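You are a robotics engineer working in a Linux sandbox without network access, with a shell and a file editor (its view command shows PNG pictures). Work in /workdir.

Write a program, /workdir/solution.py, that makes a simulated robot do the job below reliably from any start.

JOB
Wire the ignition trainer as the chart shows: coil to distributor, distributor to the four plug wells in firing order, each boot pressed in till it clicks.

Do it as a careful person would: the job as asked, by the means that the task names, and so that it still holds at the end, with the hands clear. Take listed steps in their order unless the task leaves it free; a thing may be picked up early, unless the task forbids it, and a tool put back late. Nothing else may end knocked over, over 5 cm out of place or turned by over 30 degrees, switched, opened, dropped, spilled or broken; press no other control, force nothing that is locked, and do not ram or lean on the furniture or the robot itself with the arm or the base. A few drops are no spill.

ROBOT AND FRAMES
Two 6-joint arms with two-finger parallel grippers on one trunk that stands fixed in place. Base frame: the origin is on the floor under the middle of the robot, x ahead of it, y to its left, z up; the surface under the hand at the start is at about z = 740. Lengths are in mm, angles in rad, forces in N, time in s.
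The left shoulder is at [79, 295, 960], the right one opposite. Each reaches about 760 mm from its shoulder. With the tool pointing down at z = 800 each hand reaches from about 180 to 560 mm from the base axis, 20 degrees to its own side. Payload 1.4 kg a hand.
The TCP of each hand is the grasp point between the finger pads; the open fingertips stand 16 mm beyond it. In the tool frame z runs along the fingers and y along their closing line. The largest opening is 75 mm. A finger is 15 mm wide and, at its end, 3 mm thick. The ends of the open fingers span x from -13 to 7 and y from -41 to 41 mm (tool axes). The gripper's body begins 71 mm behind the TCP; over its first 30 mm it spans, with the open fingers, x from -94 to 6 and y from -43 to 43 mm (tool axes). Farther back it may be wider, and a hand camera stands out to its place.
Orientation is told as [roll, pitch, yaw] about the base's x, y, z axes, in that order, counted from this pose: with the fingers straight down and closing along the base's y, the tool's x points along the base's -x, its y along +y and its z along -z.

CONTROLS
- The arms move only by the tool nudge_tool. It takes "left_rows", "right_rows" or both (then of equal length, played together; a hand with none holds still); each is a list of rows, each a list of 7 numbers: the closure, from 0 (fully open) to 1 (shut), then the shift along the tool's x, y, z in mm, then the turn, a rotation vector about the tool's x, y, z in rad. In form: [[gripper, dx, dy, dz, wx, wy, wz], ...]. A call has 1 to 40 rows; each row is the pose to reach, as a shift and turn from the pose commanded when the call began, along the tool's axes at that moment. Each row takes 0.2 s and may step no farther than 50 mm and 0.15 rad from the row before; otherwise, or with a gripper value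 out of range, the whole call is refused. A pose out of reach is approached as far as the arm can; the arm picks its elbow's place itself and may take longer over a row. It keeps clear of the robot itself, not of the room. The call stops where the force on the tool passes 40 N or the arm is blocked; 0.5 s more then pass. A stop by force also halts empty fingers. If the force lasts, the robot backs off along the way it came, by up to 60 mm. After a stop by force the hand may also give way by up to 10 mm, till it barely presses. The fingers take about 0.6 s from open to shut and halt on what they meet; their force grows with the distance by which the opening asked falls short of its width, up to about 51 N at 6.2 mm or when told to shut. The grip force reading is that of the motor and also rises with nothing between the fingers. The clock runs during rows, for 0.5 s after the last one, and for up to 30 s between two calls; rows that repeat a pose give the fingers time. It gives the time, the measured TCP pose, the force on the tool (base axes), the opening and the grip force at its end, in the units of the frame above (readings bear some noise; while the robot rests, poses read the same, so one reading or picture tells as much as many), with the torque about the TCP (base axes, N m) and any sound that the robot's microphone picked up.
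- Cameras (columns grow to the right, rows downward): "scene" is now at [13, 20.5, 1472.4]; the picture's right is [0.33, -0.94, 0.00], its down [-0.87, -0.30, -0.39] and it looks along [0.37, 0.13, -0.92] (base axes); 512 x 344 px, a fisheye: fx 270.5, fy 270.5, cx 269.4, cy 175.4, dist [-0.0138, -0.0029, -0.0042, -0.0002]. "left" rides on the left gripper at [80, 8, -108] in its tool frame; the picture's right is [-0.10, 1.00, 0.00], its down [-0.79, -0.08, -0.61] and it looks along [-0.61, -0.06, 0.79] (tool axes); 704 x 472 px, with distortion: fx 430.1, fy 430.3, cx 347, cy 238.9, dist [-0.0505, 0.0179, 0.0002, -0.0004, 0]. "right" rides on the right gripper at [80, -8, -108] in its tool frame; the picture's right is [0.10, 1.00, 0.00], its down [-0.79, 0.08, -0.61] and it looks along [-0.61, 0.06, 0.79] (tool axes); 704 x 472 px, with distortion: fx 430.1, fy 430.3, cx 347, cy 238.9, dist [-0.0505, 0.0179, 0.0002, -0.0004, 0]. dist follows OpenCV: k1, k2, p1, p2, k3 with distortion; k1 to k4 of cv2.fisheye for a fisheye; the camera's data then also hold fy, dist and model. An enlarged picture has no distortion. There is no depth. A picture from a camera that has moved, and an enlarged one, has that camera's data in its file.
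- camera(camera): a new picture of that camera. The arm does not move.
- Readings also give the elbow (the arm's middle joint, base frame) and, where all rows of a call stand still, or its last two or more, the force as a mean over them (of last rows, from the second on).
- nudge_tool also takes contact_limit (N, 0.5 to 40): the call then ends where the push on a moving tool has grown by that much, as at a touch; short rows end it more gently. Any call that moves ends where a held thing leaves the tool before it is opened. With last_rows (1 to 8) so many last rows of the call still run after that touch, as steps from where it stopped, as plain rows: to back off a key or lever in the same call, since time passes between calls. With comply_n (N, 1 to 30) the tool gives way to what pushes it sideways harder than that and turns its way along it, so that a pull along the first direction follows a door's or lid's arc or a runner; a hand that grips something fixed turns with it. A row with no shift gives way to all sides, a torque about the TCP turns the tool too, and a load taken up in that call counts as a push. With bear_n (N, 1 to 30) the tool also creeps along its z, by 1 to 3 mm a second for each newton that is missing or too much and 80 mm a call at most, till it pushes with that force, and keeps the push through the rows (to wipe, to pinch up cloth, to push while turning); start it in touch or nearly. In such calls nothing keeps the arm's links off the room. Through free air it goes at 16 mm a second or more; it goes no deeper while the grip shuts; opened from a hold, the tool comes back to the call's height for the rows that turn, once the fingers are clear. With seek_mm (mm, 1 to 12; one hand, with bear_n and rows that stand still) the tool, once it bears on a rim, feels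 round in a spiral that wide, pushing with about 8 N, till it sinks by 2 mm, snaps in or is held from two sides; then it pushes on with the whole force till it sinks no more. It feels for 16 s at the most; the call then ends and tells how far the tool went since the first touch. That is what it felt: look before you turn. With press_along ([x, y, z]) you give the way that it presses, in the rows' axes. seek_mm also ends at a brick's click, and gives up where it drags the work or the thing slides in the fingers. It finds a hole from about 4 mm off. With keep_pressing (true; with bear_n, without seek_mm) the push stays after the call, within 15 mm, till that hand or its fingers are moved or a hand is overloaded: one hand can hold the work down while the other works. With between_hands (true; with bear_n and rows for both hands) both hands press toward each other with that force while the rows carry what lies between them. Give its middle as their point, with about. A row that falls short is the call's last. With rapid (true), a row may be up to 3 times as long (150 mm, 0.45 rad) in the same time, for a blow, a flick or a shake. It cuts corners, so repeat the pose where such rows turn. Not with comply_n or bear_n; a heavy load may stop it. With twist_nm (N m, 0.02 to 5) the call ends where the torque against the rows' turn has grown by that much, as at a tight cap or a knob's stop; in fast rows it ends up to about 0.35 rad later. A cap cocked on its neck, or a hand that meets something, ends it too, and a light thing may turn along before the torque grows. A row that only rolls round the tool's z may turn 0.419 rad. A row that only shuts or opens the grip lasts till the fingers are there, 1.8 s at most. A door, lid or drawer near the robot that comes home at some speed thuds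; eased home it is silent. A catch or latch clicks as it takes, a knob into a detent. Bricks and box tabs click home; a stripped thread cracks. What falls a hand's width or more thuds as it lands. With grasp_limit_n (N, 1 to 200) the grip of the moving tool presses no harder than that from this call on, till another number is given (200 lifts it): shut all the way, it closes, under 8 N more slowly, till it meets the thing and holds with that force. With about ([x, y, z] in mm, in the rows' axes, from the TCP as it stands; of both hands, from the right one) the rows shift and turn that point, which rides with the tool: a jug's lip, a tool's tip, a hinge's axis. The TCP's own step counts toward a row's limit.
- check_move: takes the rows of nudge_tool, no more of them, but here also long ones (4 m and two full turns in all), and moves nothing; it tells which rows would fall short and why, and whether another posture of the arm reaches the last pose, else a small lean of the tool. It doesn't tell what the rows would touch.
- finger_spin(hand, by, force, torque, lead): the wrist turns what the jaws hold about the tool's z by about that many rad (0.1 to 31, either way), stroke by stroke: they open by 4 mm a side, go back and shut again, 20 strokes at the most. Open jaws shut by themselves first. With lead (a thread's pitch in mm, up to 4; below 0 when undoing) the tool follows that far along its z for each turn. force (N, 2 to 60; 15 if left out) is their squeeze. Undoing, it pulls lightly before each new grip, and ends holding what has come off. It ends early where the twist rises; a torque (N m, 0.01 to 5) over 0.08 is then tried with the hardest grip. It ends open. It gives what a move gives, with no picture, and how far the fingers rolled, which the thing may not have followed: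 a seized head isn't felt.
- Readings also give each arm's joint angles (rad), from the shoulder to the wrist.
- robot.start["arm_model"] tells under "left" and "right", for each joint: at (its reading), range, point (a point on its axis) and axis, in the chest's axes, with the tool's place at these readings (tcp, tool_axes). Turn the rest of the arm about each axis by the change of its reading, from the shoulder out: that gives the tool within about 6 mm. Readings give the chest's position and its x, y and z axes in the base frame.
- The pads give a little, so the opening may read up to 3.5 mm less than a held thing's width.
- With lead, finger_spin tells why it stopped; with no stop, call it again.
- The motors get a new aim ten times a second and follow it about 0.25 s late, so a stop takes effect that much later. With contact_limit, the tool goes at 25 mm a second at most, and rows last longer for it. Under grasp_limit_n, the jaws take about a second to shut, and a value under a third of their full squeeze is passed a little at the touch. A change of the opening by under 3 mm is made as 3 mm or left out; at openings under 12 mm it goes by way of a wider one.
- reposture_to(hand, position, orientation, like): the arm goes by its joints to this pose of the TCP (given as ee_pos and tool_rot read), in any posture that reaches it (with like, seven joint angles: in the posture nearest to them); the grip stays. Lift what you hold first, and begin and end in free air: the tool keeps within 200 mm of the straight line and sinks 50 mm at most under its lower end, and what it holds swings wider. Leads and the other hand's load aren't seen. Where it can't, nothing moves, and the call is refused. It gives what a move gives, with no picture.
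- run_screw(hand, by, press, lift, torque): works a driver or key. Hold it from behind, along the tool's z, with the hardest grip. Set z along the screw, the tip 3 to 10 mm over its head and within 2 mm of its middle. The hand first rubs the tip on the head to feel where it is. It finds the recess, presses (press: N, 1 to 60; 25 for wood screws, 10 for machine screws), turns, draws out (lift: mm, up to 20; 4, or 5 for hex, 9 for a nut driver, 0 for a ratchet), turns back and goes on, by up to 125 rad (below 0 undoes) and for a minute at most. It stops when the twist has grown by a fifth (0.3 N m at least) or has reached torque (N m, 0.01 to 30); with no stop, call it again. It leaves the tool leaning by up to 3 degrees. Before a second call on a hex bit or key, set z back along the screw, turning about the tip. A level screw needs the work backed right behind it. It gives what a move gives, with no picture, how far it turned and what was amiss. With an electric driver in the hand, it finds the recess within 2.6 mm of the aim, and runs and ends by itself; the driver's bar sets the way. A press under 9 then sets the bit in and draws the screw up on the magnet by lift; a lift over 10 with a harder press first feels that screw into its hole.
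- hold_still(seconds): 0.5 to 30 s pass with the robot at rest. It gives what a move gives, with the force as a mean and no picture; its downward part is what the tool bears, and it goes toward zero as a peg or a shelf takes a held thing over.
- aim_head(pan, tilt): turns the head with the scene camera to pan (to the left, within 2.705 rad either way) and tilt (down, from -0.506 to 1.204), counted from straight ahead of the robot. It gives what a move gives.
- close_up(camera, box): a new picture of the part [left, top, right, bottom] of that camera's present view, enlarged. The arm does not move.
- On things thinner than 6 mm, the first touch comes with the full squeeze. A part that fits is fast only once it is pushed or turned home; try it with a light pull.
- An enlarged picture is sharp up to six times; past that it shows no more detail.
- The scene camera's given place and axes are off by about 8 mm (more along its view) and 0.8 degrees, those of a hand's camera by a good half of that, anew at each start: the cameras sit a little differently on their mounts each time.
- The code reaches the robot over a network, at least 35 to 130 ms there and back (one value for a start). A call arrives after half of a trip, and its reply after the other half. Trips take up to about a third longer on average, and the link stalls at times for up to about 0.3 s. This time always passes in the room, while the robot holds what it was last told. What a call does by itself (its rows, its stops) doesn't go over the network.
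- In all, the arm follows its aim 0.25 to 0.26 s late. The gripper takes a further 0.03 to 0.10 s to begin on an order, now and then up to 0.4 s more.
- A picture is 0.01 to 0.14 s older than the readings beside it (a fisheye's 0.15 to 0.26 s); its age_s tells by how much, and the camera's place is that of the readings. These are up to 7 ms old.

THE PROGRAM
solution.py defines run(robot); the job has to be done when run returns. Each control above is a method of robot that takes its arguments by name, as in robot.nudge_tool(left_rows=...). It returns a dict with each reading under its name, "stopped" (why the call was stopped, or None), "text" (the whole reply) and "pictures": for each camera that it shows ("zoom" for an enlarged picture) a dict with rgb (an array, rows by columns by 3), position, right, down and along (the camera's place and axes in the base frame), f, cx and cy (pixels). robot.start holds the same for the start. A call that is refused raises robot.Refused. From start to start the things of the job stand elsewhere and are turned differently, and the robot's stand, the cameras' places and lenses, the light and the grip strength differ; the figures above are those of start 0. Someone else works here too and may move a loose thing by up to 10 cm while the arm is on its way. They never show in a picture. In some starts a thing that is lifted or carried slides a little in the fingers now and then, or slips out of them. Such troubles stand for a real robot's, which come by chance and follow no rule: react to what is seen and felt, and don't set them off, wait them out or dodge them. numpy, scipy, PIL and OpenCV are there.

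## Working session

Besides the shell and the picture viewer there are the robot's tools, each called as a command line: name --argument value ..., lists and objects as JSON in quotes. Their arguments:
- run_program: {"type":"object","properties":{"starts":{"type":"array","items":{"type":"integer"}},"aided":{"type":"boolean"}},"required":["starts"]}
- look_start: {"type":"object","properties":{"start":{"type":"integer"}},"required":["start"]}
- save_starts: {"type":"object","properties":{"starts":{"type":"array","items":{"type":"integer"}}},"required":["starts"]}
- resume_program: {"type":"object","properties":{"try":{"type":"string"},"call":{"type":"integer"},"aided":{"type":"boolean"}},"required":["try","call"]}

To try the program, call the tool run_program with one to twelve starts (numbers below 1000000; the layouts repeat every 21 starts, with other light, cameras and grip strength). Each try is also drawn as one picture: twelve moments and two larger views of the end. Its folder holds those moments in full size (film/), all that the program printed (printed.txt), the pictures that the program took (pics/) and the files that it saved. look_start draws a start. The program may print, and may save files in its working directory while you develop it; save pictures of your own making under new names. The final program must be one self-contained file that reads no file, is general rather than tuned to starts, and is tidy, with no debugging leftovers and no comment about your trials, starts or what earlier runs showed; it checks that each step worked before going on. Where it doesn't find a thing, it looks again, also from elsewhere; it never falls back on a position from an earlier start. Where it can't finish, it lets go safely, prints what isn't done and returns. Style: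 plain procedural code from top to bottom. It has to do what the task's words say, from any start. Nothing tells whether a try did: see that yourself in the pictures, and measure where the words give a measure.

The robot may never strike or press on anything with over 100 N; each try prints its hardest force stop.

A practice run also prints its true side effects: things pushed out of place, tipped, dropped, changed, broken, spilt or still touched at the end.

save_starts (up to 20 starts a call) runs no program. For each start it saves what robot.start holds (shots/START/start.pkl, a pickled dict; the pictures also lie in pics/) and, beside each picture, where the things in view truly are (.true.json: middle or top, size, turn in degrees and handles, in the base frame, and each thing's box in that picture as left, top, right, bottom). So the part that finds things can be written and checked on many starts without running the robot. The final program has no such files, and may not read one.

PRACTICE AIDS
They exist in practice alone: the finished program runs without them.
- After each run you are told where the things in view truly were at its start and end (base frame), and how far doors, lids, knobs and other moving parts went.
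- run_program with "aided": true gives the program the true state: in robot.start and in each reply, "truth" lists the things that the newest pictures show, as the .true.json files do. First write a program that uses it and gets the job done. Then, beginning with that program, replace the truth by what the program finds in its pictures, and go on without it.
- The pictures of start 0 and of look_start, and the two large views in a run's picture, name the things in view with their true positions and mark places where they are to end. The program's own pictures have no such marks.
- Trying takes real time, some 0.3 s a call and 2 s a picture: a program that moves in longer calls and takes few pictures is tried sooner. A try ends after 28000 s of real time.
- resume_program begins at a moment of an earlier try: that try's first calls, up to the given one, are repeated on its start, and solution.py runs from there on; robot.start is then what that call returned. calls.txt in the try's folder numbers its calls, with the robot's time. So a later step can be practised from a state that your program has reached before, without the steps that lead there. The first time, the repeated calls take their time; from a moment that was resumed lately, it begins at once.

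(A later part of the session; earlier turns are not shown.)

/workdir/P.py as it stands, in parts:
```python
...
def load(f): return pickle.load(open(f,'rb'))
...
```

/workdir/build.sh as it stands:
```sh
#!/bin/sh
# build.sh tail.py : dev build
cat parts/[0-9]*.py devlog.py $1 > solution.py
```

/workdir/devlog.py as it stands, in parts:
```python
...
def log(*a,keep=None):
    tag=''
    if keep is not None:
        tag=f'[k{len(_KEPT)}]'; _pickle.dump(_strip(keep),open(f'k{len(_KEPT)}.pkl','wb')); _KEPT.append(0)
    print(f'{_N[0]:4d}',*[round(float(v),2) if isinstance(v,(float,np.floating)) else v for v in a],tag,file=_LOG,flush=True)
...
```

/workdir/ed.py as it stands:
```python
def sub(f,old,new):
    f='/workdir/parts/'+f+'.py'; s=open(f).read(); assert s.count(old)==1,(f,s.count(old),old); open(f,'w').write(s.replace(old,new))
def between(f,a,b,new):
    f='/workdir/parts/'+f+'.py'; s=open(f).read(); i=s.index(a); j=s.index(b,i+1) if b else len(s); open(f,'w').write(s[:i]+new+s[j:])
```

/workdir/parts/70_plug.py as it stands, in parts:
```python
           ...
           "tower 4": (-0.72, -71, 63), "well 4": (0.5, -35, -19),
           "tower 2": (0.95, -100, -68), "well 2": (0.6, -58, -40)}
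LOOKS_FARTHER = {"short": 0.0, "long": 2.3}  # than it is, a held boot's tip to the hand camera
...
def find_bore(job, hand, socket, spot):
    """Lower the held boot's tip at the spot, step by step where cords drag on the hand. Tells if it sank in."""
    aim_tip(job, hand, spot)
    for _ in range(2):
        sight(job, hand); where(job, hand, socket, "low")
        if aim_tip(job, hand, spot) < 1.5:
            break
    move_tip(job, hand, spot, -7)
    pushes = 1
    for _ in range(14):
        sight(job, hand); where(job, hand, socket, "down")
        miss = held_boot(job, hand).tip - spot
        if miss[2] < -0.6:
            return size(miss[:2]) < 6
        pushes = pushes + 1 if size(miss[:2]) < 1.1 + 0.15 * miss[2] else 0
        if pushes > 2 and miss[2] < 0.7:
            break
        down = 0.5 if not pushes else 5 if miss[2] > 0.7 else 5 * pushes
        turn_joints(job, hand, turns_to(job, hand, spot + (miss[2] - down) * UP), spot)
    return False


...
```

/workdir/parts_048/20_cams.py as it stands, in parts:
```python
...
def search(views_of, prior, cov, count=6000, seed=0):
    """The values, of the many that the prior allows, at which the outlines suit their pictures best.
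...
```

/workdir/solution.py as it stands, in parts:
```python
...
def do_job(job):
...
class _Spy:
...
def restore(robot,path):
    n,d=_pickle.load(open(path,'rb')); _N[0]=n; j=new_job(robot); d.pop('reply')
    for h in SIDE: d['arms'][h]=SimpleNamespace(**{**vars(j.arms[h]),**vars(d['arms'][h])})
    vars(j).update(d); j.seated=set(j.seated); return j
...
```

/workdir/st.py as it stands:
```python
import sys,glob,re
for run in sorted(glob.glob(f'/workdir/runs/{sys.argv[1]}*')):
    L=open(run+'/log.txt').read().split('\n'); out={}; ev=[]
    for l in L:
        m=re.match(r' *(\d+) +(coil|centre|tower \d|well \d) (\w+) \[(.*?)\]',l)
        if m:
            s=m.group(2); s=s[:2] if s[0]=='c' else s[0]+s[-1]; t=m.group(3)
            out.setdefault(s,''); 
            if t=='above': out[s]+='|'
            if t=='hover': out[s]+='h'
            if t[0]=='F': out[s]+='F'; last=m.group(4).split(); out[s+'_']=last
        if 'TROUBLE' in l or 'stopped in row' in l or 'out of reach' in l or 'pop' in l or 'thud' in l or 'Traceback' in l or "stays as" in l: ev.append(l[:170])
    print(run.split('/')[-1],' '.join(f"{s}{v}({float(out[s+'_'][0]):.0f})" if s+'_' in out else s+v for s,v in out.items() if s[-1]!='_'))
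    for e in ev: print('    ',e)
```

View /workdir/runs/051_start16/film.png

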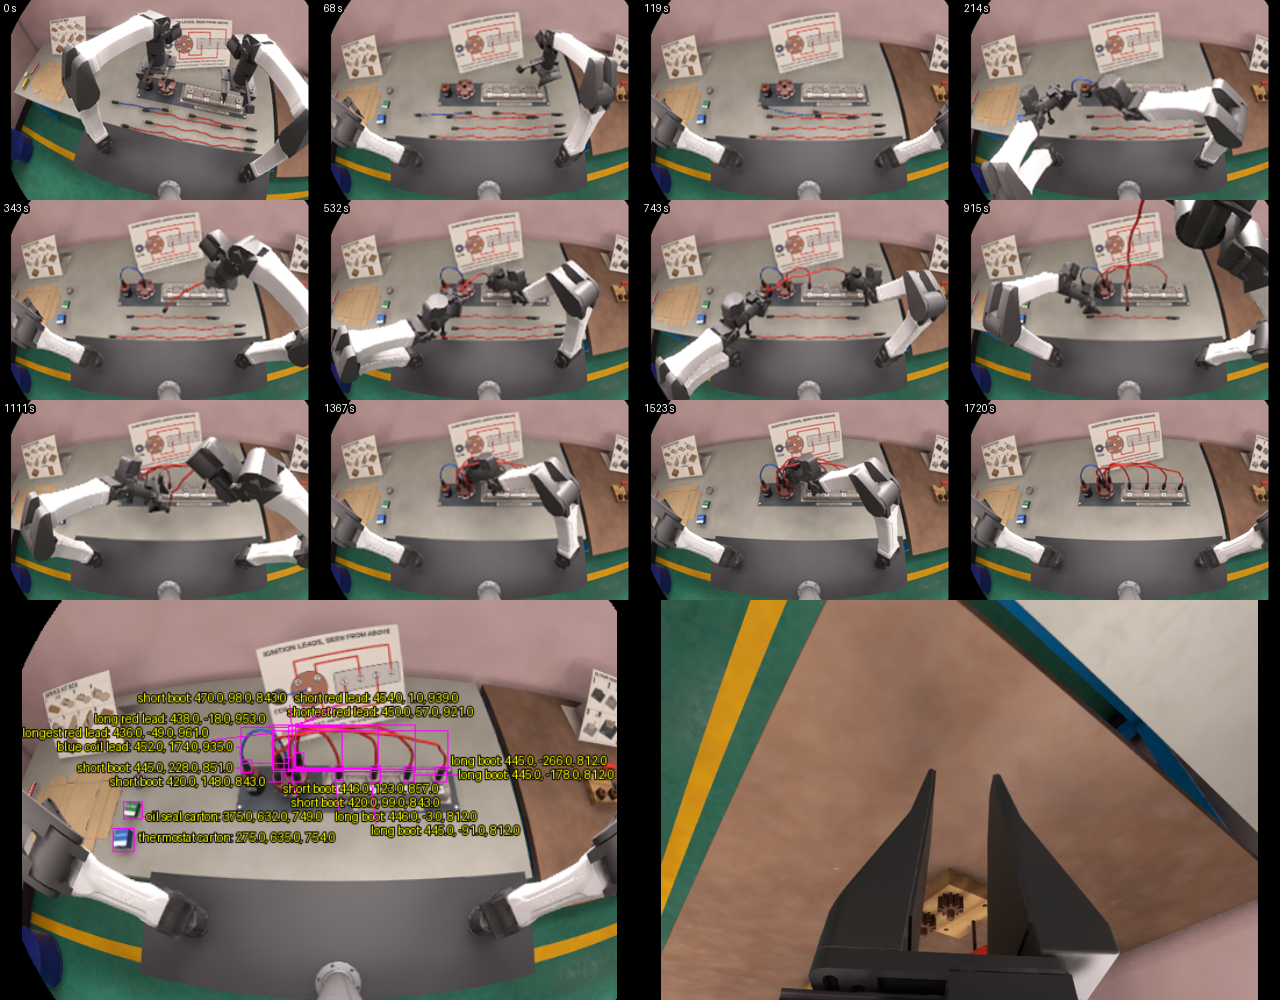

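```bash
cd /workdir && awk '$1>=736' runs/051_start16/log.txt | grep -v "trainer\| aim\|spot\|opening\| low \|held right 0.[89]" | cut -c1-150 | awk '!/ down /||(NR%3==0)' | head -110; python st.py 043 | cut -c1-200
```

```text
 740   tower 2 down [ 1.16 -0.48  2.15] tilt [-0.5  0.1] wind [  0  -1 -13 -16   3  -5] droop [  1  -5 -13 -16   5  -3] 1296 
 746   tower 2 down [ 0.93 -0.47  1.99] tilt [-0.8  0.2] wind [ 1 -5 -9 -5  3 -4] droop [  1  -3 -13  -8   5  -3] 1301 
 752   tower 2 down [ 1.17 -0.49  0.64] tilt [-0.9  0.3] wind [ 1 -6 -8  2  5 -5] droop [  1  -4 -13  -3   5  -3] 1306 
 761   tower 2 hover [-2.77 -0.09  2.96] tilt [-1.2 -0. ] wind [  0  -9 -12 -27   0   1] droop [  1  -7 -12 -23   3  -1] 1314 
 776   tower 2 down [ 0.15 -0.7   2.13] tilt [-0.6 -0.1] wind [ -1 -10 -11 -20  -3   0] droop [  1 -10 -12 -22   1  -1] 1333 
 782   tower 2 down [-0.71  0.11  2.51] tilt [-0.9  0. ] wind [  0  -6  -9 -20   2   0] droop [  1  -6 -12 -21   3  -1] 1339 
 788   tower 2 down [-0.55  0.07  1.49] tilt [-1.1  0.1] wind [ 1 -7 -7 -6  6  0] droop [  1  -6 -12  -7   3  -1] 1344 
 794   tower 2 down [ 0.51 -0.16  0.77] tilt [-1.   0.1] wind [ 0  1 -6 -2  3 -1] droop [  1  -6 -12  -5   3  -1] 1350 
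 803   tower 2 hover [-2.56  1.35  3.05] tilt [-1.2  0.1] wind [  2 -11 -10 -22   3   0] droop [  1  -8 -12 -19   3  -1] 1358 
 820   tower 2 down [3.51 0.02 0.8 ] tilt [-0.1 -0.1] wind [  0  -8 -16 -34   8   0] droop [  1 -12 -13 -48   4   0] 1380 
 826   tower 2 down [ 2.29 -0.25  1.01] tilt [-0.5 -0.1] wind [ -1  -4 -14 -42   5   0] droop [  1 -13 -13 -40   4   0] 1385 
 832   tower 2 down [ 4.82 -0.72  0.06] tilt [ 0.  -0.2] wind [ -2  -8 -14 -23   4  -1] droop [  1  -9 -13 -40   4   0] 1390 
 838   tower 2 down [1.51 0.02 0.78] tilt [-0.8  0.1] wind [  0  -8 -13 -42   6  -2] droop [  1  -9 -13 -41   4   0] 1396 
 847   tower 2 hover [-2.37  1.33  3.9 ] tilt [-0.8  0. ] wind [ -1 -16 -19 -47   1  -1] droop [  0 -15 -16 -44   3   0] 1404 
 869   tower 2 down [-1.   -0.1   3.16] tilt [-0.5 -0.2] wind [ -2 -15 -17 -31   4   0] droop [ -1 -13 -16 -34   4   0] 1432 
 875   tower 2 down [-1.62 -0.11  2.55] tilt [-1.   0.1] wind [ -2  -9 -13 -27   4  -2] droop [ -1  -9 -16 -30   4   0] 1438 
 881   tower 2 down [ 0.89 -0.83  1.04] tilt [-0.5 -0.1] wind [ -3  -6 -13  -4   2  -3] droop [ -1  -5 -16  -7   4   0] 1444 
 887   tower 2 down [-2.53 -0.33  1.47] tilt [-1.5  0.2] wind [ -1  -1 -10 -12   4  -3] droop [ -1  -4 -16  -9   4   0] 1450 
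 896   tower 2 hover [-3.08  0.57  1.19] tilt [-1.6  0.3] wind [ -1 -13 -13 -32   5   2] droop [ -1 -10 -15 -30   4   1] 1458 
 911   ! nudge_tool stopped in row 6 (right hand): the arm was blocked; the commanded pose is now the measured one ['stopped in row 6 (right hand): th
 921   tower 2 down [ 3.98 -0.56  3.57] tilt [ 2.1 -1.1] wind [ -2 -24 -32 -87   2   7] droop [ -1 -22 -31 -91   2   0] 1496 
 927   tower 2 down [ 3.08 -0.13  3.47] tilt [ 1.7 -0.9] wind [ -2 -21 -31 -76   2   5] droop [ -1 -20 -31 -79   2   0] 1502 
 933   tower 2 down [ 5.74 -0.7   2.11] tilt [ 2.2 -0.9] wind [ -2 -21 -29 -49   4   4] droop [ -1 -20 -31 -52   2   0] 1508 
 939   tower 2 down [2.41 0.09 2.96] tilt [ 1.1 -0.6] wind [ -3 -16 -25 -51   2   2] droop [ -1 -17 -31 -50   2   0] 1514 
 945   tower 2 down [ 4.81 -0.46  1.47] tilt [ 1.5 -0.7] wind [ -3 -12 -22 -40   1   1] droop [ -1 -14 -31 -44   2   0] 1520 
 948 TROUBLE a boot does not go into tower 2 [k161]
 950 STEP lead 2 ['right'] 1527.7 
 953 held right 0.76 [34.21 -0.23 11.78] 68.53 0.0 0.03 16.3 [k162]
 953 grip right -1.68 6.76 
 953 CHECKPOINT fronttower2 
 958   tower 2 above [-0.13 -2.5  12.73] tilt [ 1.2 -0.1] wind [  8  -7 -15 -39 -13  -7] droop [  7  -7 -15 -36 -12  -6] 1537 
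 961   tower 2 hover [ 1.49 -2.37 10.66] tilt [ 0.1 -0.4] wind [  8  -5 -14 -36 -20  -5] droop [  7  -6 -15 -36 -16  -6] 1540 
 982   tower 2 down [-0.57 -0.26  4.95] tilt [-1.4  0.1] wind [  8  10  -8  -3 -20  -3] droop [  8   7 -15   1 -18  -6] 1568 
 988   tower 2 down [ 2.13 -0.8   3.61] tilt [-1.   0.1] wind [  9  13  -6  14 -15  -2] droop [  8  10 -15  12 -18  -6] 1574 
 994   tower 2 down [-0.87  0.2   3.78] tilt [-1.9  0.3] wind [  8  17  -7  13 -20  -3] droop [  8  14 -15  16 -18  -6] 1580 
1000   tower 2 down [0.92 1.9  0.13] tilt [-2.1  0.2] wind [ 6 12  1 19 -6  1] droop [  8  14 -15  16 -18  -6] 1586 
1006   tower 2 down [ 0.42  1.63 -0.39] tilt [-2.3 -0. ] wind [ 6 12  2 18 -9  6] droop [  8  14 -15  16 -18  -6] 1591 
1011   tower 2 hover [-0.76  2.5   2.52] tilt [-1.6  0.1] wind [  6   2   0 -13  -9   6] droop [  7   5  -3  -7 -13   3] 1596 
1028   tower 2 down [ 1.03 -0.59  2.29] tilt [-1.2 -0.4] wind [ 2  5  0 -2 -6  7] droop [ 4  5 -6 -6 -5  5] 1618 
1034   tower 2 down [ 2.98 -0.59  0.72] tilt [-0.8 -0.4] wind [ 1  8 -1 14 -5  6] droop [ 4  6 -6 10 -5  5] 1624 
1040   tower 2 down [ 0.04 -0.06  1.83] tilt [-1.4 -0.3] wind [ 1  9 -2 11 -5  6] droop [ 4  7 -6 12 -5  5] 1630 
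1046   tower 2 down [ 4.3  -1.11  0.09] tilt [-0.5 -0.4] wind [ 1  6 -1 36 -5  6] droop [ 4  7 -6 14 -5  5] 1636 
1052   tower 2 down [ 0.24 -0.53  1.05] tilt [-1.5 -0.3] wind [ 1 10  0 17 -6  7] droop [ 4  8 -6 15 -5  5] 1642 
1057   tower 2 hover [-1.98  2.98  3.29] tilt [-1.3  0.4] wind [ 1  4 -7  2 -8  1] droop [ 3  6 -6  6 -6  3] 1646 
1075   tower 2 down [ 0.47 -0.2   2.16] tilt [-0.7 -0.2] wind [ 1  0 -5 15 -1  7] droop [ 2  2 -8 12 -4  2] 1669 
1081   tower 2 down [-1.7  -0.05  2.11] tilt [-1.7 -0.1] wind [ 1  8  0  8 -4  6] droop [ 2  5 -8 11 -4  2] 1675 
1087   tower 2 down [ 3.24 -1.2   0.05] tilt [-0.6 -0.3] wind [ 2  3  3 31 -4  5] droop [ 2  6 -8  9 -4  2] 1681 
1093   tower 2 down [-0.67 -0.68  1.05] tilt [-1.5 -0. ] wind [ 0  9  3 11 -5  4] droop [ 2  8 -8  9 -4  2] 1687 
1096   tower 2 F20 [ 1.01 -1.41 -8.73] tilt [ 0.1 -1.1] wind [ 1 14  4 -5 -4 21] droop [ 2  8 -8  9 -4  2] 1694 
1097   ! nudge_tool None ['heard: snap'] 
1097   tower 2 F26 [  0.96  -1.14 -12.25] tilt [-0.8 -0.8] wind [ -1  12   4 -20  -5  19] droop [ 2  8 -8  9 -4  2] 1701 
1098 [k216]
1101 back True [-1.76 -0.1  -2.17] [-2.7, -2.1, 0.6] 
1102 back True [-0.81  0.13 -0.26] [-0.7, -1.2, 1.4] 
1103 back True [-0.53 -0.02  0.61] [-1.6, -1.2, 2.4] 
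1106 socket centre 1.0 
1107 socket coil 1.0 
1108 socket tower 1 1.0 
1109 socket tower 2 1.0 
1110 socket tower 3 1.0 
1111 socket tower 4 0.97 
1112 socket well 1 1.0 
1113 socket well 2 1.0 
1114 socket well 3 1.0 
1115 socket well 4 1.0 
1118 END 1718.6 {'snap'} [k217]
043_start10 ce|hF(-0) co|hF(2) w1|hF(3) t1|hF(1) w3|hF(3) t3|hF(-1) w4|hF(3) t4|hF(-0) w2|hF(3) t2|hF(0)
       84   ! nudge_tool stopped in row 14 (right hand): the force on the tool passed its limit at 40 N (the readings are from after the stop); the commanded pose is now the m
043_start11 ce|hF(-0) co|hF(1) w1|hF(2) t1|hF(-0) w3|hF(0) t3|hF(-1) w4|hF(0) t4|hF(-1) w2|hF(2) t2|hF(-0)
043_start13 ce|hF(0) co|hF(1) w1|hF(3) t1|hF(1) w3|hF(3) t3|hF(-0) w4|hF(2) t4|hF(-1) w2|hF(3) t2|hhhF(0)
043_start2 ce|hF(-0) co|hF(1) w1|hF(4) t1|hF(1) w3|hF(4) t3|hF(-1) w4|hhF(4) t4|hF(-0) w2|hF(3) t2|hF(0)
043_start7 ce|hF(0) co|hF(1) w1|hFF(3) t1|hF(1) w3|hF(0) t3|hF(-1) w4|hF(3) t4|hF(0) w2|hF(3) t2|hF(-0)
      386 TROUBLE no boot hangs where the free end of lead 4 should [k102]
043_start9 ce|hF(-0) co|hF(1) w1|hF(3) t1|hF(1) w3|hhF(3) t3|hF(-1) w4|hhF(1) t4|hF(0) w2|hF(3) t2|hF(0)
       50 TROUBLE the left hand holds its boot badly [k14]
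```

```bash
cd /workdir && cat kv.py | head -30; python kv.py 051 54 74 161 216; ls runs/051_start16/pics | sed -n '1,2p;$p'
```

```text
from P import *
import sys
run=glob.glob(f'/workdir/runs/{sys.argv[1]}*')[0]; ims=[]
for k in sys.argv[2:]:
    o=load(f'{run}/k{k}.pkl'); o=o if isinstance(o,(list,tuple)) else [o]
    cams=[c for c in o if isinstance(c,dict)]; rest=[c for c in o if not isinstance(c,dict)]
    for c in cams:
        im=c['rgb'][...,::-1].copy()
        for b in rest:
            if isinstance(b,np.ndarray): overlay(c,b,1,(0,255,255),im)
            elif b is not None: overlay(c,boot_outline(b,c['position']),1,(0,255,0),im)
        ims.append(label(im,k))
n=len(ims); sheet(ims,min(n,3) if n!=4 else 2,width=600 if n>2 else 704)
1000_zoom.json
1000_zoom.png
998_zoom.png
```

View /workdir/v/m.png

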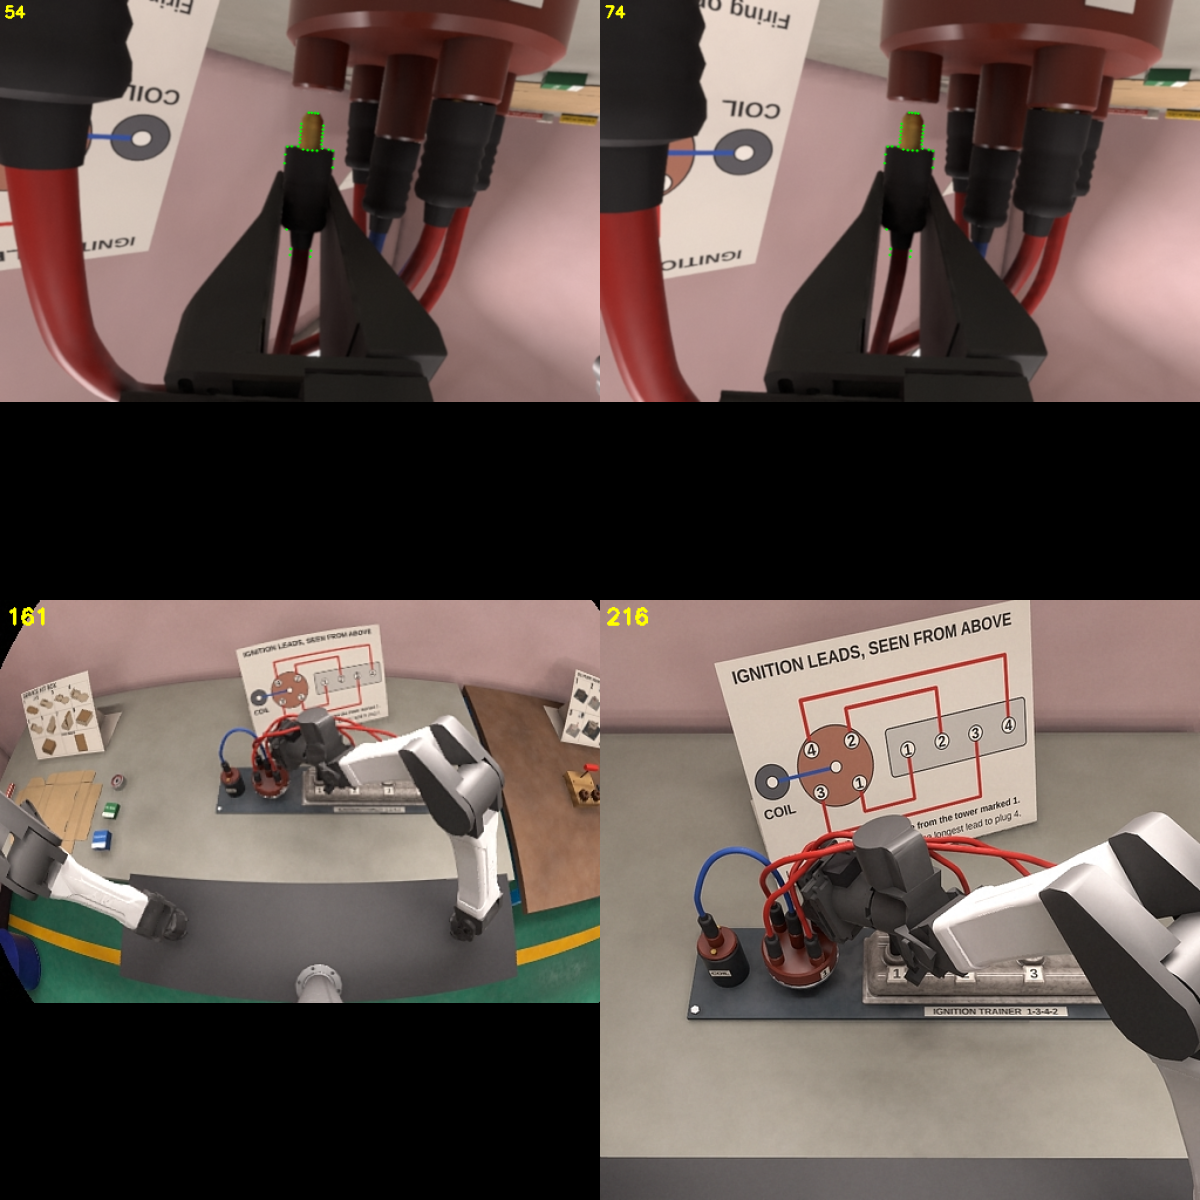

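```bash
cd /workdir && cat > s60.py <<'EOF'
import glob,re
for d in sorted(glob.glob('runs/0[345]*')):
    try: L=open(d+'/log.txt').read().split('\n')
    except: continue
    idx=[i for i,l in enumerate(L) if 'CHECKPOINT fronttower2' in l]
    for n,i in enumerate(idx):
        S=L[i:(idx[n+1] if n+1<len(idx) else None)]
        hv=[l for l in S if 'tower 2 hover' in l]
        if not hv: continue
        held=[l for l in S if 'held right' in l][:3][-1]
        dn=[l for l in S if 'tower 2 down' in l]
        F=[l for l in S if 'tower 2 F' in l]
        tr=[l for l in L if ' trainer [' in l][:1]
        print(d[5:],len(hv),len(dn),len(F),re.search(r'\[.*?\] \S+',held).group(0),re.search(r'wind \[.*?\]',hv[0]).group(0),'last',re.search(r'wind \[.*?\]',dn[-1]).group(0) if dn else '',re.search(r'\[\s*(\S+\s+\S+)',tr[0]).group(1) if tr else '')
EOF
python s60.py
```

```text
Traceback (most recent call last):
  File "/workdir/s60.py", line 14, in <module>
    print(d[5:],len(hv),len(dn),len(F),re.search(r'\[.*?\] \S+',held).group(0),re.search(r'wind \[.*?\]',hv[0]).group(0),'last',re.search(r'wind \[.*?\]',dn[-1]).group(0) if dn else '',re.search(r'\[\s*(\S+\s+\S+)',tr[0]).group(1) if tr else '')
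                                                                               ^^^^^^^^^^^^^^^^^^^^^^^^^^^^^^^^^^^^^^
AttributeError: 'NoneType' object has no attribute 'group'
```

```bash
cd /workdir && sed -i "s/glob.glob('runs\/0\[345\]\*')/glob.glob('runs\/039*')+glob.glob('runs\/0[45]*')/" s60.py && python s60.py
```

```text
039_start0 1 10 1 [29.01  0.47 17.94] 67.46 wind [  2   2 -15 -25   2  -3] last wind [-1  2 -5  3 -2 -5] 449.5  174.39
039_start3 1 7 1 [30.38  0.19 17.61] 66.69 wind [  4  -5  16 -42   1 -10] last wind [  4   2  26  -6  -2 -10] 502.22 166.58
040_start1 1 6 1 [35.94  0.25 17.7 ] 66.2 wind [  2  -8 -17 -71  -5  -2] last wind [ 6  3 -2 -3 -6 -4] 486.95 241.33
040_start6 1 1 1 [27.29  0.24 22.59] 67.14 wind [  4   8 -13 -25  -3   2] last wind [ 3 15 -5 16 -6 -3] 501.57 151.63
040_start8 1 1 1 [28.3   0.13 22.79] 65.07 wind [ -3   2 -22 -25   0  -3] last wind [ -1   8 -10  -7   6  -4] 542.9  115.08
041_start12 5 67 1 [30.45  0.54 17.8 ] 64.18 wind [  8 -18  -4 -74  -6 -10] last wind [ 10  12   1   4 -12   0] 549.27 175.64
041_start17 1 10 1 [32.68  0.25 16.74] 65.59 wind [  2  -8 -21 -76   2  -3] last wind [ 6 17  3 18 -8  3] 452.01 175.18
041_start19 1 4 1 [28.96  0.3  19.58] 62.12 wind [ -1   1 -15 -45  -4  -8] last wind [ 4 11 -3  1  1 -6] 498.84 178.85
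041_start4 1 1 1 [29.96  0.28 20.39] 65.24 wind [  6  -4 -17 -60  -7  -7] last wind [ 9  5 -2 -3 -5  0] 491.09  62.63
043_start10 1 8 1 [28.62  0.47 18.89] 64.88 wind [  3   1 -27 -40  -9  -8] last wind [  8  12  -5  15 -15   1] 487.91 175.93
043_start11 1 1 1 [27.6   0.18 18.73] 64.41 wind [  4  -2 -28 -55  -1  -1] last wind [  9   6 -12  -4  -3  -5] 501.62  76.7
043_start13 3 36 1 [30.15  0.37 18.7 ] 64.17 wind [  8  -8 -20 -77  -6  -7] last wind [  9   6  -2  14 -15   1] 497.67  79.12
043_start2 1 5 1 [32.01  0.2  21.2 ] 66.54 wind [  0  -8 -19 -59  -6  -6] last wind [ 4 18 -1 14 -2  0] 443.78  67.69
043_start7 1 7 1 [31.94  0.32 17.12] 68.14 wind [ 11  -6 -19 -47 -15 -10] last wind [13  8  2 32 -9  4] 502.83  21.31
043_start9 1 1 1 [31.83  0.31 20.98] 67.03 wind [  1   6 -12 -12  -2  -2] last wind [  2  21 -10   9  -1  -4] 498.84 121.72
048_start15 2 18 1 [29.71  0.22 23.91] 65.59 wind [  5  -3 -16 -30 -12  -8] last wind [ 1  8 -9 -2  2  1] 493.19 173.87
051_start16 6 84 0 [32.66  0.12 15.54] 66.54 wind [  1  -9 -34 -69   1   0] last wind [ -3 -12 -22 -40   1   1] 
051_start16 3 40 2 [32.68  0.11 15.26] 66.51 wind [  8  -5 -14 -36 -20  -5] last wind [ 2  7  4 26 -1  7] 
```

```bash
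cd /workdir && awk '$1>=659 && $1<=730' runs/051_start16/log.txt | grep -v "held\| down " | cut -c1-170; echo; grep -A40 "CHECKPOINT fronttower2" runs/041_start12/log.txt | grep -v "held\|trainer" | cut -c1-170 | head -30
```

```text
 659 grip right -1.99 6.94 
 659 CHECKPOINT fronttower2 
 666 trainer 0.64 0.57 [-1.08 -1.77 -4.96] [k55]
 666   tower 2 above [-3.5  -0.83  8.4 ] tilt [-0.2 -1.8] wind [  4  -7 -30 -71  -3  -2] droop [  1  -6 -27 -68  -3   0] 1215 
 669 trainer 0.7 0.64 [0.14 0.22 0.31] [k57]
 669   tower 2 hover [-0.24  1.55  5.15] tilt [-0.7  0.2] wind [  1  -9 -34 -69   1   0] droop [  1  -7 -31 -69  -2   0] 1218 
 675 aim [1.54 1.24 1.74 1.22 1.6 ] 
 676 trainer 0.63 0.64 [ 0.48  0.29 -0.05] [k58]
 676   tower 2 low [ 1.67 -0.72  3.65] tilt [-0.6 -0. ] wind [  1 -11 -25 -62   6   0] droop [  1  -8 -29 -64   3   0] 1228 
 681 aim [1.91 1.81 2.09 1.87 1.66] 
 682 trainer 0.6 0.67 [-0.73  1.04  0.25] [k59]
 682   tower 2 low [1.78 0.28 3.61] tilt [-0.5  0.2] wind [  3 -16 -25 -49   7  -1] droop [  1 -13 -29 -52   3   0] 1236 
 687 aim [2.06 1.99 0.84 2.1  1.97] 
 689 trainer 0.58 0.64 [-0.01  0.09  0.14] [k60]
 691 trainer 0.57 0.65 [ 1.35 -1.   -0.06] [k61]
 693 trainer 0.58 0.62 [-0.59  0.39  0.25] [k62]
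 695 trainer 0.62 0.67 [-0.29  0.35 -0.16] [k63]
 697 trainer 0.61 0.69 [ 0.17 -0.02  0.3 ] [k64]
 699 trainer 0.62 0.66 [ 0.6  -0.68  0.18] [k65]
 701 trainer 0.61 0.66 [-0.48  0.44 -0.09] [k66]
 703 trainer 0.59 0.65 [ 0.31 -0.25  0.12] [k67]
 705 trainer 0.63 0.68 [ 0.64 -0.78  0.02] [k68]
 707 trainer 0.63 0.76 [-0.34  1.25  0.47] [k69]
 709 trainer 0.59 0.64 [ 0.22 -0.35 -0.33] [k70]
 711 trainer 0.63 0.67 [ 0.21 -1.19 -0.46] [k71]
 713 trainer 0.55 0.6 [-0.46  1.53  0.49] [k72]
 715 trainer 0.58 0.66 [ 0.14 -0.3   0.08] [k73]
 720 trainer 0.65 0.63 [-0.85 -0.72 -0.19] [k75]
 720   tower 2 hover [-2.04  0.53  3.8 ] tilt [-1.1  0.5] wind [  2 -13 -10 -34   2  -5] droop [  1 -11 -13 -32   4  -3] 1273 
 727 aim [1.68 1.72 1.72 1.81 1.22] 
 728 trainer 0.63 0.69 [ 0.15  0.53 -0.68] [k76]
 728   tower 2 low [0.98 0.2  3.68] tilt [-0.3  0. ] wind [  1 -13 -13 -58   5  -2] droop [  1 -12 -13 -55   4  -3] 1284 
 728 aim [0.51] 
 730 trainer 0.67 0.79 [0.52 0.02 0.47] [k77]

 729 CHECKPOINT fronttower2 
 736   tower 2 above [-7.11 -2.34  9.46] tilt [-1.5  1. ] wind [  5 -12 -14 -73   0  -6] droop [  4 -10 -12 -70   3  -3] 1381 
 739   tower 2 hover [ 1.05 -4.74  6.11] tilt [-0.2  0. ] wind [  8 -18  -4 -74  -6 -10] droop [  6 -15  -8 -72   3  -7] 1384 
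 746 aim [3.44 2.66 2.29 1.58 1.32] 
 747   tower 2 low [ 2.79 -0.9   5.66] tilt [0.2 0.5] wind [ 12 -18  -6 -46 -12 -13] droop [  9 -17  -7 -49 -13  -9] 1396 
 752 aim [3.45 2.63 1.28 1.01 0.92] 
 753   tower 2 low [ 1.14 -0.59  4.63] tilt [-0.4  0.6] wind [ 12 -17  -4 -34 -13 -12] droop [  9 -17  -7 -34 -13  -9] 1403 
 754 aim [0.71 0.58] 
 756   tower 2 down [ 1.03 -0.64  4.38] tilt [-0.5  0.6] wind [ 12  -1  -3 -32 -12 -10] droop [  9  -4  -7 -33 -13  -9] 1407 
 758   tower 2 down [ 1.16 -0.82  4.43] tilt [-0.5  0.5] wind [ 11   3  -3 -33 -16  -8] droop [  9   0  -7 -33 -14  -9] 1409 
 760   tower 2 down [ 1.17 -0.8   4.2 ] tilt [-0.5  0.4] wind [ 11   7  -4 -30 -17  -8] droop [  9   4  -7 -32 -15  -9] 1411 
 762   tower 2 down [ 1.65 -0.7   3.93] tilt [-0.5  0.5] wind [ 11   8  -1 -30 -16  -8] droop [  9   6  -7 -31 -15  -9] 1413 
 764   tower 2 down [ 1.26 -0.62  4.18] tilt [-0.5  0.5] wind [ 11   4  -2 -20 -16  -8] droop [  9   5  -7 -23 -15  -9] 1415 
 766   tower 2 down [ 1.48 -0.81  3.42] tilt [-0.4  0.4] wind [ 11  12  -6 -16 -16  -7] droop [  9   9  -7 -19 -15  -9] 1417 
 768   tower 2 down [ 1.29 -0.41  3.81] tilt [-0.5  0.4] wind [ 12   6  -4 -13 -13  -5] droop [  9   8  -7 -16 -15  -9] 1419 
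 770   tower 2 down [ 1.48 -0.7   3.43] tilt [-0.6  0.3] wind [ 12  13  -2 -13 -14  -2] droop [  9  10  -7 -15 -15  -9] 1420 
```

```bash
cd /workdir
python - <<'EOF'
from ed import *
sub('70_plug','"tower 2": (0.95, -100, -68)','"tower 2": (0.78, -100, -68)')
sub('70_plug','for _ in range(14):','for _ in range(28):')
EOF
grep -n "CHECKPOINT fronttower2" runs/051_start16/log.txt runs/041_start12/log.txt runs/043_start13/log.txt; grep -n "^659\|^ *659" runs/051_start16/calls.txt | cut -c1-100; python - <<'EOF'
import pickle,glob
for f in glob.glob('/workdir/runs/051_start16/cp_*'): print(f,pickle.load(open(f,'rb'))[0])
EOF
```

```text
runs/051_start16/log.txt:176: 659 CHECKPOINT fronttower2 
runs/051_start16/log.txt:426: 953 CHECKPOINT fronttower2 
runs/041_start12/log.txt:618: 729 CHECKPOINT fronttower2 
runs/043_start13/log.txt:412: 494 CHECKPOINT fronttower2 
659:659 1205.1 s close_up
/workdir/runs/051_start16/cp_frontwell2.pkl 604
/workdir/runs/051_start16/cp_fronttower2.pkl 953
/workdir/runs/051_start16/cp_frontwell4.pkl 501
/workdir/runs/051_start16/cp_begin4446.pkl 446
/workdir/runs/051_start16/cp_begin4463.pkl 463
/workdir/runs/051_start16/cp_begin2570.pkl 570
/workdir/runs/051_start16/cp_fronttower4.pkl 539
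```

```bash
cd /workdir && cat > resm.sh <<'EOF'
#!/bin/sh
# resm.sh RUN:CP ... : dev program that resumes from the checkpoint that belongs to the start in its cwd
d=""
for a in "$@"; do f=$(ls /workdir/runs/${a%%:*}/cp_${a##*:}*.pkl | head -1); s=${a%%:*}; s=${s##*start}; d="$d$s:'$f',"; python -c "
import pickle;print('${a%%:*}',pickle.load(open('$f','rb'))[0])"; done
cat > tail.py <<EOT
def main(robot):
    import os,re
    robot=_Spy(robot); job=restore(robot,{$d}[int(re.search(r'start(\d+)',os.getcwd()).group(1))])
    do_job(job)
EOT
./build.sh tail.py; python -m py_compile solution.py
EOF
chmod +x resm.sh; grep -h "cwd" runs/048*/log.txt | head -2; ./resm.sh 051_start16:fronttower2 043_start13:fronttower2 041_start12:fronttower2; python - <<'EOF'
import pickle
for f in('041_start12','043_start13'):
    d=pickle.load(open(f'/workdir/runs/{f}/cp_fronttower2.pkl','rb'))[1]; print(list(d),d.get('heard'),d['seated'],{k:v for k,v in vars(d['arms']['right']).items() if k in('lead','sound','closure','least_opening','socket')})
EOF
```

```text
   0 cwd /workdir/runs/048_start14 <re.Match object; span=(18, 25), match='start14'> 
   0 cwd /workdir/runs/048_start15 <re.Match object; span=(18, 25), match='start15'> 
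051_start16 953
043_start13 494
041_start12 729
['reply', 'arms', 'scene', 'scene_error', 'site', 'lying', 'tried', 'laid', 'in_hand', 'sound', 'heard', 'seated'] {'snap'} {'coil', 'tower 3', 'well 3', 'centre', 'well 4', 'tower 4', 'well 2', 'tower 1', 'well 1'} {'closure': 1.0, 'least_opening': 7.5, 'socket': None}
['reply', 'arms', 'scene', 'scene_error', 'site', 'lying', 'tried', 'laid', 'heard', 'seated'] {'snap'} {'coil', 'well 3', 'centre', 'tower 3', 'well 4', 'tower 4', 'well 2', 'tower 1', 'well 1'} {'closure': 1.0, 'lead': 'lead 2', 'sound': True, 'least_opening': 7.5, 'socket': None}
```

```bash
cd /workdir && sed -i "s/^    do_job(job)$/    vars(job.arms['right']).update(lead='lead 2',sound=True) if job.arms['right'].lead is None and job.arms['right'].held else 0\n    do_job(job)/" resm.sh && ./resm.sh 051_start16:fronttower2 043_start13:fronttower2 041_start12:fronttower2 && tail -5 solution.py
```

```text
051_start16 953
043_start13 494
041_start12 729
def main(robot):
    import os,re
    robot=_Spy(robot); job=restore(robot,{16:'/workdir/runs/051_start16/cp_fronttower2.pkl',13:'/workdir/runs/043_start13/cp_fronttower2.pkl',12:'/workdir/runs/041_start12/cp_fronttower2.pkl',}[int(re.search(r'start(\d+)',os.getcwd()).group(1))])
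    vars(job.arms['right']).update(lead='lead 2',sound=True) if job.arms['right'].lead is None and job.arms['right'].held else 0
    do_job(job)
```

resume_program --try "043_start13" --call 494

```text
start 13: the program ran to its end; ended at 927 s after 75 calls; force stops 0; side effects: none; picture: runs/052_start13/film.png
truly, at the start (base frame, mm): blue coil lead middle [401.0, 202.0, 745.0]; short boot middle [412.0, 350.0, 749.0], turned -4.0 degrees; short boot middle [389.0, 55.0, 749.0], turned 175.0 degrees; shortest red lead middle [368.0, -246.0, 745.0]; short boot middle [380.0, -79.0, 749.0], turned -2.0 degrees; long boot middle [355.0, -423.0, 749.0], turned -5.0 degrees; short red lead middle [348.0, -79.0, 745.0]; short boot middle [353.0, 133.0, 749.0], turned 171.0 degrees; long boot middle [324.0, -301.0, 749.0], turned -8.0 degrees; long red lead middle [316.0, -10.0, 744.0]; short boot middle [336.0, 261.0, 749.0], turned -2.0 degrees; long boot middle [295.0, -293.0, 749.0], turned 176.0 degrees; longest red lead middle [266.0, -46.0, 744.0]; short boot middle [250.0, 276.0, 749.0], turned 83.0 degrees; long boot middle [283.0, -379.0, 749.0], turned 3.0 degrees; wiring chart middle [701.0, -130.0, 873.0], turned -94.0 degrees
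truly, at the end (base frame, mm): blue coil lead middle [506.0, 127.0, 934.0]; short boot middle [495.0, 178.0, 851.0], turned -39.0 degrees; short boot middle [496.0, 73.0, 857.0], turned -159.0 degrees; shortest red lead middle [499.0, 6.0, 921.0]; short boot middle [470.0, 49.0, 843.0], turned 3.0 degrees; long boot middle [496.0, -53.0, 812.0], turned -126.0 degrees; short red lead middle [501.0, -51.0, 939.0]; short boot middle [520.0, 48.0, 843.0], turned 5.0 degrees; long boot middle [495.0, -141.0, 812.0], turned -147.0 degrees; long red lead middle [492.0, -70.0, 954.0]; short boot middle [471.0, 98.0, 843.0], turned -39.0 degrees; long boot middle [495.0, -228.0, 812.0], turned 138.0 degrees; longest red lead middle [482.0, -103.0, 958.0]; long boot middle [495.0, -316.0, 812.0], turned 84.0 degrees; thermostat carton middle [325.0, 585.0, 754.0], turned -84.0 degrees; brown kit box left front ear middle [295.0, 749.0, 741.0], turned to -0.0 degrees (shut 90.0, open 0.0)
truly, parts that move: brown kit box left front ear turns from 90 (shut) to 0 (open) degrees: -0 at the start, -0 to -0 on the way, -0 at the end; brown kit box front wall turns from 90 (shut) to 0 (open) degrees: -0 at the start, -0 to -0 on the way, -0 at the end
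All five leads are plugged in.
```

resume_program --try "051_start16" --call 953

```text
start 16: the program ran to its end; ended at 1602 s after 62 calls; force stops 0; side effects: none; picture: runs/053_start16/film.png
truly, at the start (base frame, mm): blue coil lead middle [322.0, 243.0, 745.0]; short boot middle [312.0, 391.0, 749.0], turned 4.0 degrees; short boot middle [332.0, 96.0, 749.0], turned -176.0 degrees; shortest red lead middle [323.0, -194.0, 745.0]; short boot middle [330.0, -27.0, 749.0], turned -1.0 degrees; long boot middle [318.0, -372.0, 749.0], turned 178.0 degrees; short red lead middle [306.0, -2.0, 745.0]; short boot middle [308.0, 210.0, 749.0], turned 7.0 degrees; long boot middle [304.0, -226.0, 749.0], turned 4.0 degrees; long red lead middle [250.0, -95.0, 744.0]; short boot middle [246.0, 177.0, 749.0], turned 3.0 degrees; long boot middle [254.0, -378.0, 749.0], turned -179.0 degrees; longest red lead middle [204.0, -35.0, 744.0]; short boot middle [199.0, 288.0, 749.0], turned 101.0 degrees; long boot middle [208.0, -368.0, 749.0], turned 1.0 degrees
truly, at the end (base frame, mm): blue coil lead middle [452.0, 174.0, 935.0]; short boot middle [446.0, 123.0, 857.0], turned 120.0 degrees; short boot middle [445.0, 228.0, 851.0], turned 89.0 degrees; shortest red lead middle [443.0, 54.0, 924.0]; short boot middle [420.0, 99.0, 843.0], turned 10.0 degrees; long boot middle [446.0, -3.0, 812.0], turned -127.0 degrees; short red lead middle [447.0, -2.0, 938.0]; short boot middle [470.0, 98.0, 843.0], turned 5.0 degrees; long boot middle [445.0, -91.0, 812.0], turned -150.0 degrees; long red lead middle [439.0, -18.0, 953.0]; short boot middle [421.0, 148.0, 843.0], turned 142.0 degrees; long boot middle [445.0, -178.0, 812.0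], turned 121.0 degrees; longest red lead middle [436.0, -48.0, 960.0]; long boot middle [445.0, -266.0, 812.0], turned -166.0 degrees; thermostat carton middle [275.0, 635.0, 754.0], turned -84.0 degrees; oil seal carton middle [375.0, 632.0, 749.0], turned -95.0 degrees
All five leads are plugged in.
```

```bash
cd /workdir; for r in runs/052* runs/053*; do echo $r; grep -v "trainer\| aim\|spot\|opening\|held right 0.[89]\|socket " $r/log.txt | cut -c1-150 | head -40; done
```

```text
runs/052_start13
 494 STEP lead 2 ['right'] 847.7 
 497 grip right 3.76 3.6 
 497 CHECKPOINT fronttower2 
 503   tower 2 above [-3.   -2.37 12.88] tilt [-0.6  0.3] wind [  3  -7  -5 -55  -1  -2] droop [  1  -7  -4 -52  -2  -5] 858 
 506   tower 2 hover [ 1.95 -4.42 10.37] tilt [ 0.4 -0.3] wind [  5  -4 -14 -37  -5  -4] droop [  3  -6 -10 -40  -3  -5] 861 
 514   tower 2 low [ 2.84 -0.19  9.33] tilt [0.5 0. ] wind [  3   0 -12  -6 -10  -6] droop [  4  -2 -10  -9  -9  -6] 872 
 519   tower 2 low [ 2.32 -0.11  8.79] tilt [0.1 0. ] wind [ 3  1 -9 -4 -8 -7] droop [  4  -2 -10  -6  -8  -6] 878 
 523   tower 2 down [ 1.11 -0.57  0.37] tilt [-0.6  0.1] wind [ 3  9 -8  0 -7 -6] droop [  4  -2 -10  -4  -8  -6] 883 
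 525   tower 2 down [0.49 0.47 0.41] tilt [-0.6  0.2] wind [ 3 -3 -8  5 -4 -4] droop [  4  -2 -10  -4  -8  -6] 885 
 527   tower 2 down [1.36 0.21 0.48] tilt [-0.5  0. ] wind [ 3  8 -8 -7 -7 -3] droop [  4  -2 -10  -4  -8  -6] 886 
 529   tower 2 down [0.4  0.04 0.78] tilt [-0.7  0. ] wind [ 3  0 -9  0 -7 -3] droop [  4  -1 -10  -2  -8  -6] 888 
 531   tower 2 down [ 1.02 -0.11  0.63] tilt [-0.6  0. ] wind [ 4  7 -7 -6 -7 -3] droop [  4  -1 -10  -2  -8  -6] 890 
 533   tower 2 down [ 3.81 -0.45 -0.21] tilt [ 0.1 -0.1] wind [ 5 12 -9 12 -5 -2] droop [  4  -1 -10  -2  -8  -6] 891 
 535   tower 2 down [ 1.94 -0.19 -0.02] tilt [-0.4 -0.1] wind [ 3 -6 -7 10 -8 -3] droop [  4  -1 -10  -2  -8  -6] 893 
 537   tower 2 down [ 1.66 -0.16 -0.03] tilt [-0.5 -0. ] wind [ 4 -5 -5  7 -5 -2] droop [  4  -1 -10  -2  -8  -6] 895 
 539   tower 2 down [ 1.51 -0.14 -0.05] tilt [-0.6 -0. ] wind [ 3 -4 -5  7 -6 -2] droop [  4  -1 -10  -2  -8  -6] 897 
 541   tower 2 down [ 1.25 -0.06 -0.28] tilt [-0.7  0. ] wind [ 3 -4 -4  5 -6 -2] droop [  4  -1 -10  -2  -8  -6] 899 
 543   tower 2 down [ 1.14  0.03 -0.39] tilt [-0.8  0. ] wind [ 2 -3 -4  3 -7 -2] droop [  4  -1 -10  -2  -8  -6] 900 
 545   tower 2 down [ 1.02  0.04 -0.39] tilt [-0.8  0.1] wind [ 3 -3 -4  5 -6 -2] droop [  4  -1 -10  -2  -8  -6] 902 
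 547   tower 2 down [ 1.16  0.09 -0.67] tilt [-0.9  0.1] wind [ 2  7 -2  3 -7 -3] droop [  4  -1 -10  -2  -8  -6] 904 
 548   ! nudge_tool None ['heard: snap'] 
 548   tower 2 F20 [  0.83  -0.47 -12.94] tilt [0.  0.1] wind [ 5 -3 -5 -5 -6 -6] droop [  4  -1 -10  -2  -8  -6] 909 
 549 [k20]
 552 back True [0.59 4.04 2.99] [0.8, 1.3, 0.4] 
 553 back True [2.41 2.91 6.6 ] [-1.1, -1.9, -1.1] 
 554 back True [1.93 3.7  5.14] [-1.1, 0.3, -3.2] 
 569 END 925.7 {'snap'} [k21]
runs/053_start16
 953 STEP lead 2 ['right'] 1530.2 
 956 held right 0.6 [33.72 -0.29 12.68] 68.71 -0.01 0.02 16.3 [k0]
 956 grip right -0.46 6.19 
 956 CHECKPOINT fronttower2 
 961   tower 2 above [-1.21 -1.57 13.08] tilt [1.4 0.4] wind [  1  -9 -15 -25  -2  -2] droop [  0 -10 -12 -22  -2  -2] 1540 
 964   tower 2 hover [ 0.87 -1.71 10.06] tilt [-0.2 -0. ] wind [  2  -5 -15 -28  -9  -4] droop [  0  -8 -13 -25  -6  -3] 1543 
 969   tower 2 low [ 3.11 -1.19  9.4 ] tilt [0.3 0.1] wind [  2   0 -15 -19 -10  -3] droop [  1  -3 -13 -20 -11  -2] 1551 
 975   tower 2 low [ 1.9  -0.51  7.93] tilt [-0.2  0.4] wind [  3   0 -12 -11 -10  -4] droop [  1  -3 -13 -11 -11  -2] 1558 
 977   tower 2 down [ 4.74 -0.48  2.14] tilt [-0.1  0.4] wind [ 3  3 -9  9 -8 -3] droop [  1   1 -13  -8 -11  -2] 1560 
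 979   tower 2 down [0.65 0.6  4.29] tilt [-1.1  0.4] wind [  2   3  -7  -4 -11  -3] droop [  1   2 -13  -6 -11  -2] 1563 
 981   tower 2 down [2.38 0.23 2.74] tilt [-0.7  0.4] wind [ 2  4 -8  6 -8 -2] droop [  1   2 -13   3 -10  -2] 1565 
 983   tower 2 down [-0.15  0.26  2.84] tilt [-1.4  0.4] wind [ 2  4 -8  1 -7 -2] droop [  1   3 -13   2 -10  -2] 1567 
 985   tower 2 down [2.7  0.24 1.44] tilt [-0.8  0.4] wind [ 3  5 -8 14 -5 -2] droop [  1   3 -13  11 -10  -2] 1569 
 987   tower 2 down [-0.65  0.25  2.32] tilt [-1.6  0.4] wind [ 2  7 -7  6 -8 -3] droop [  1   4 -13   8 -10  -2] 1571 
 989   tower 2 down [2.16 0.22 0.12] tilt [-1.   0.4] wind [ 3  7 -8 17 -5 -2] droop [  1   4 -13   8 -10  -2] 1573 
 991   tower 2 down [-0.74  0.24  0.93] tilt [-1.7  0.4] wind [ 3  9 -8  3 -7 -3] droop [  1   6 -13   6 -10  -2] 1575 
 993   tower 2 down [ 0.38 -0.1  -1.51] tilt [-1.6  0.3] wind [ 4 10 -8  3 -7 -2] droop [  1   6 -13   6 -10  -2] 1577 
 994   ! nudge_tool None ['heard: snap'] 
 994   tower 2 F20 [  0.15   0.07 -12.26] tilt [-0.5  0. ] wind [  4   8  -4 -14   2   2] droop [  1   6 -13   6 -10  -2] 1582 
 995 [k16]
 998 back True [1.19 2.73 4.84] [-1.0, 0.0, 2.1] 
 999 back True [0.55 1.78 2.46] [-0.8, -0.1, -0.8] 
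1000 back True [1.26 3.16 2.94] [-1.6, -2.1, 0.6] 
1015 END 1599.9 {'snap'} [k17]
```

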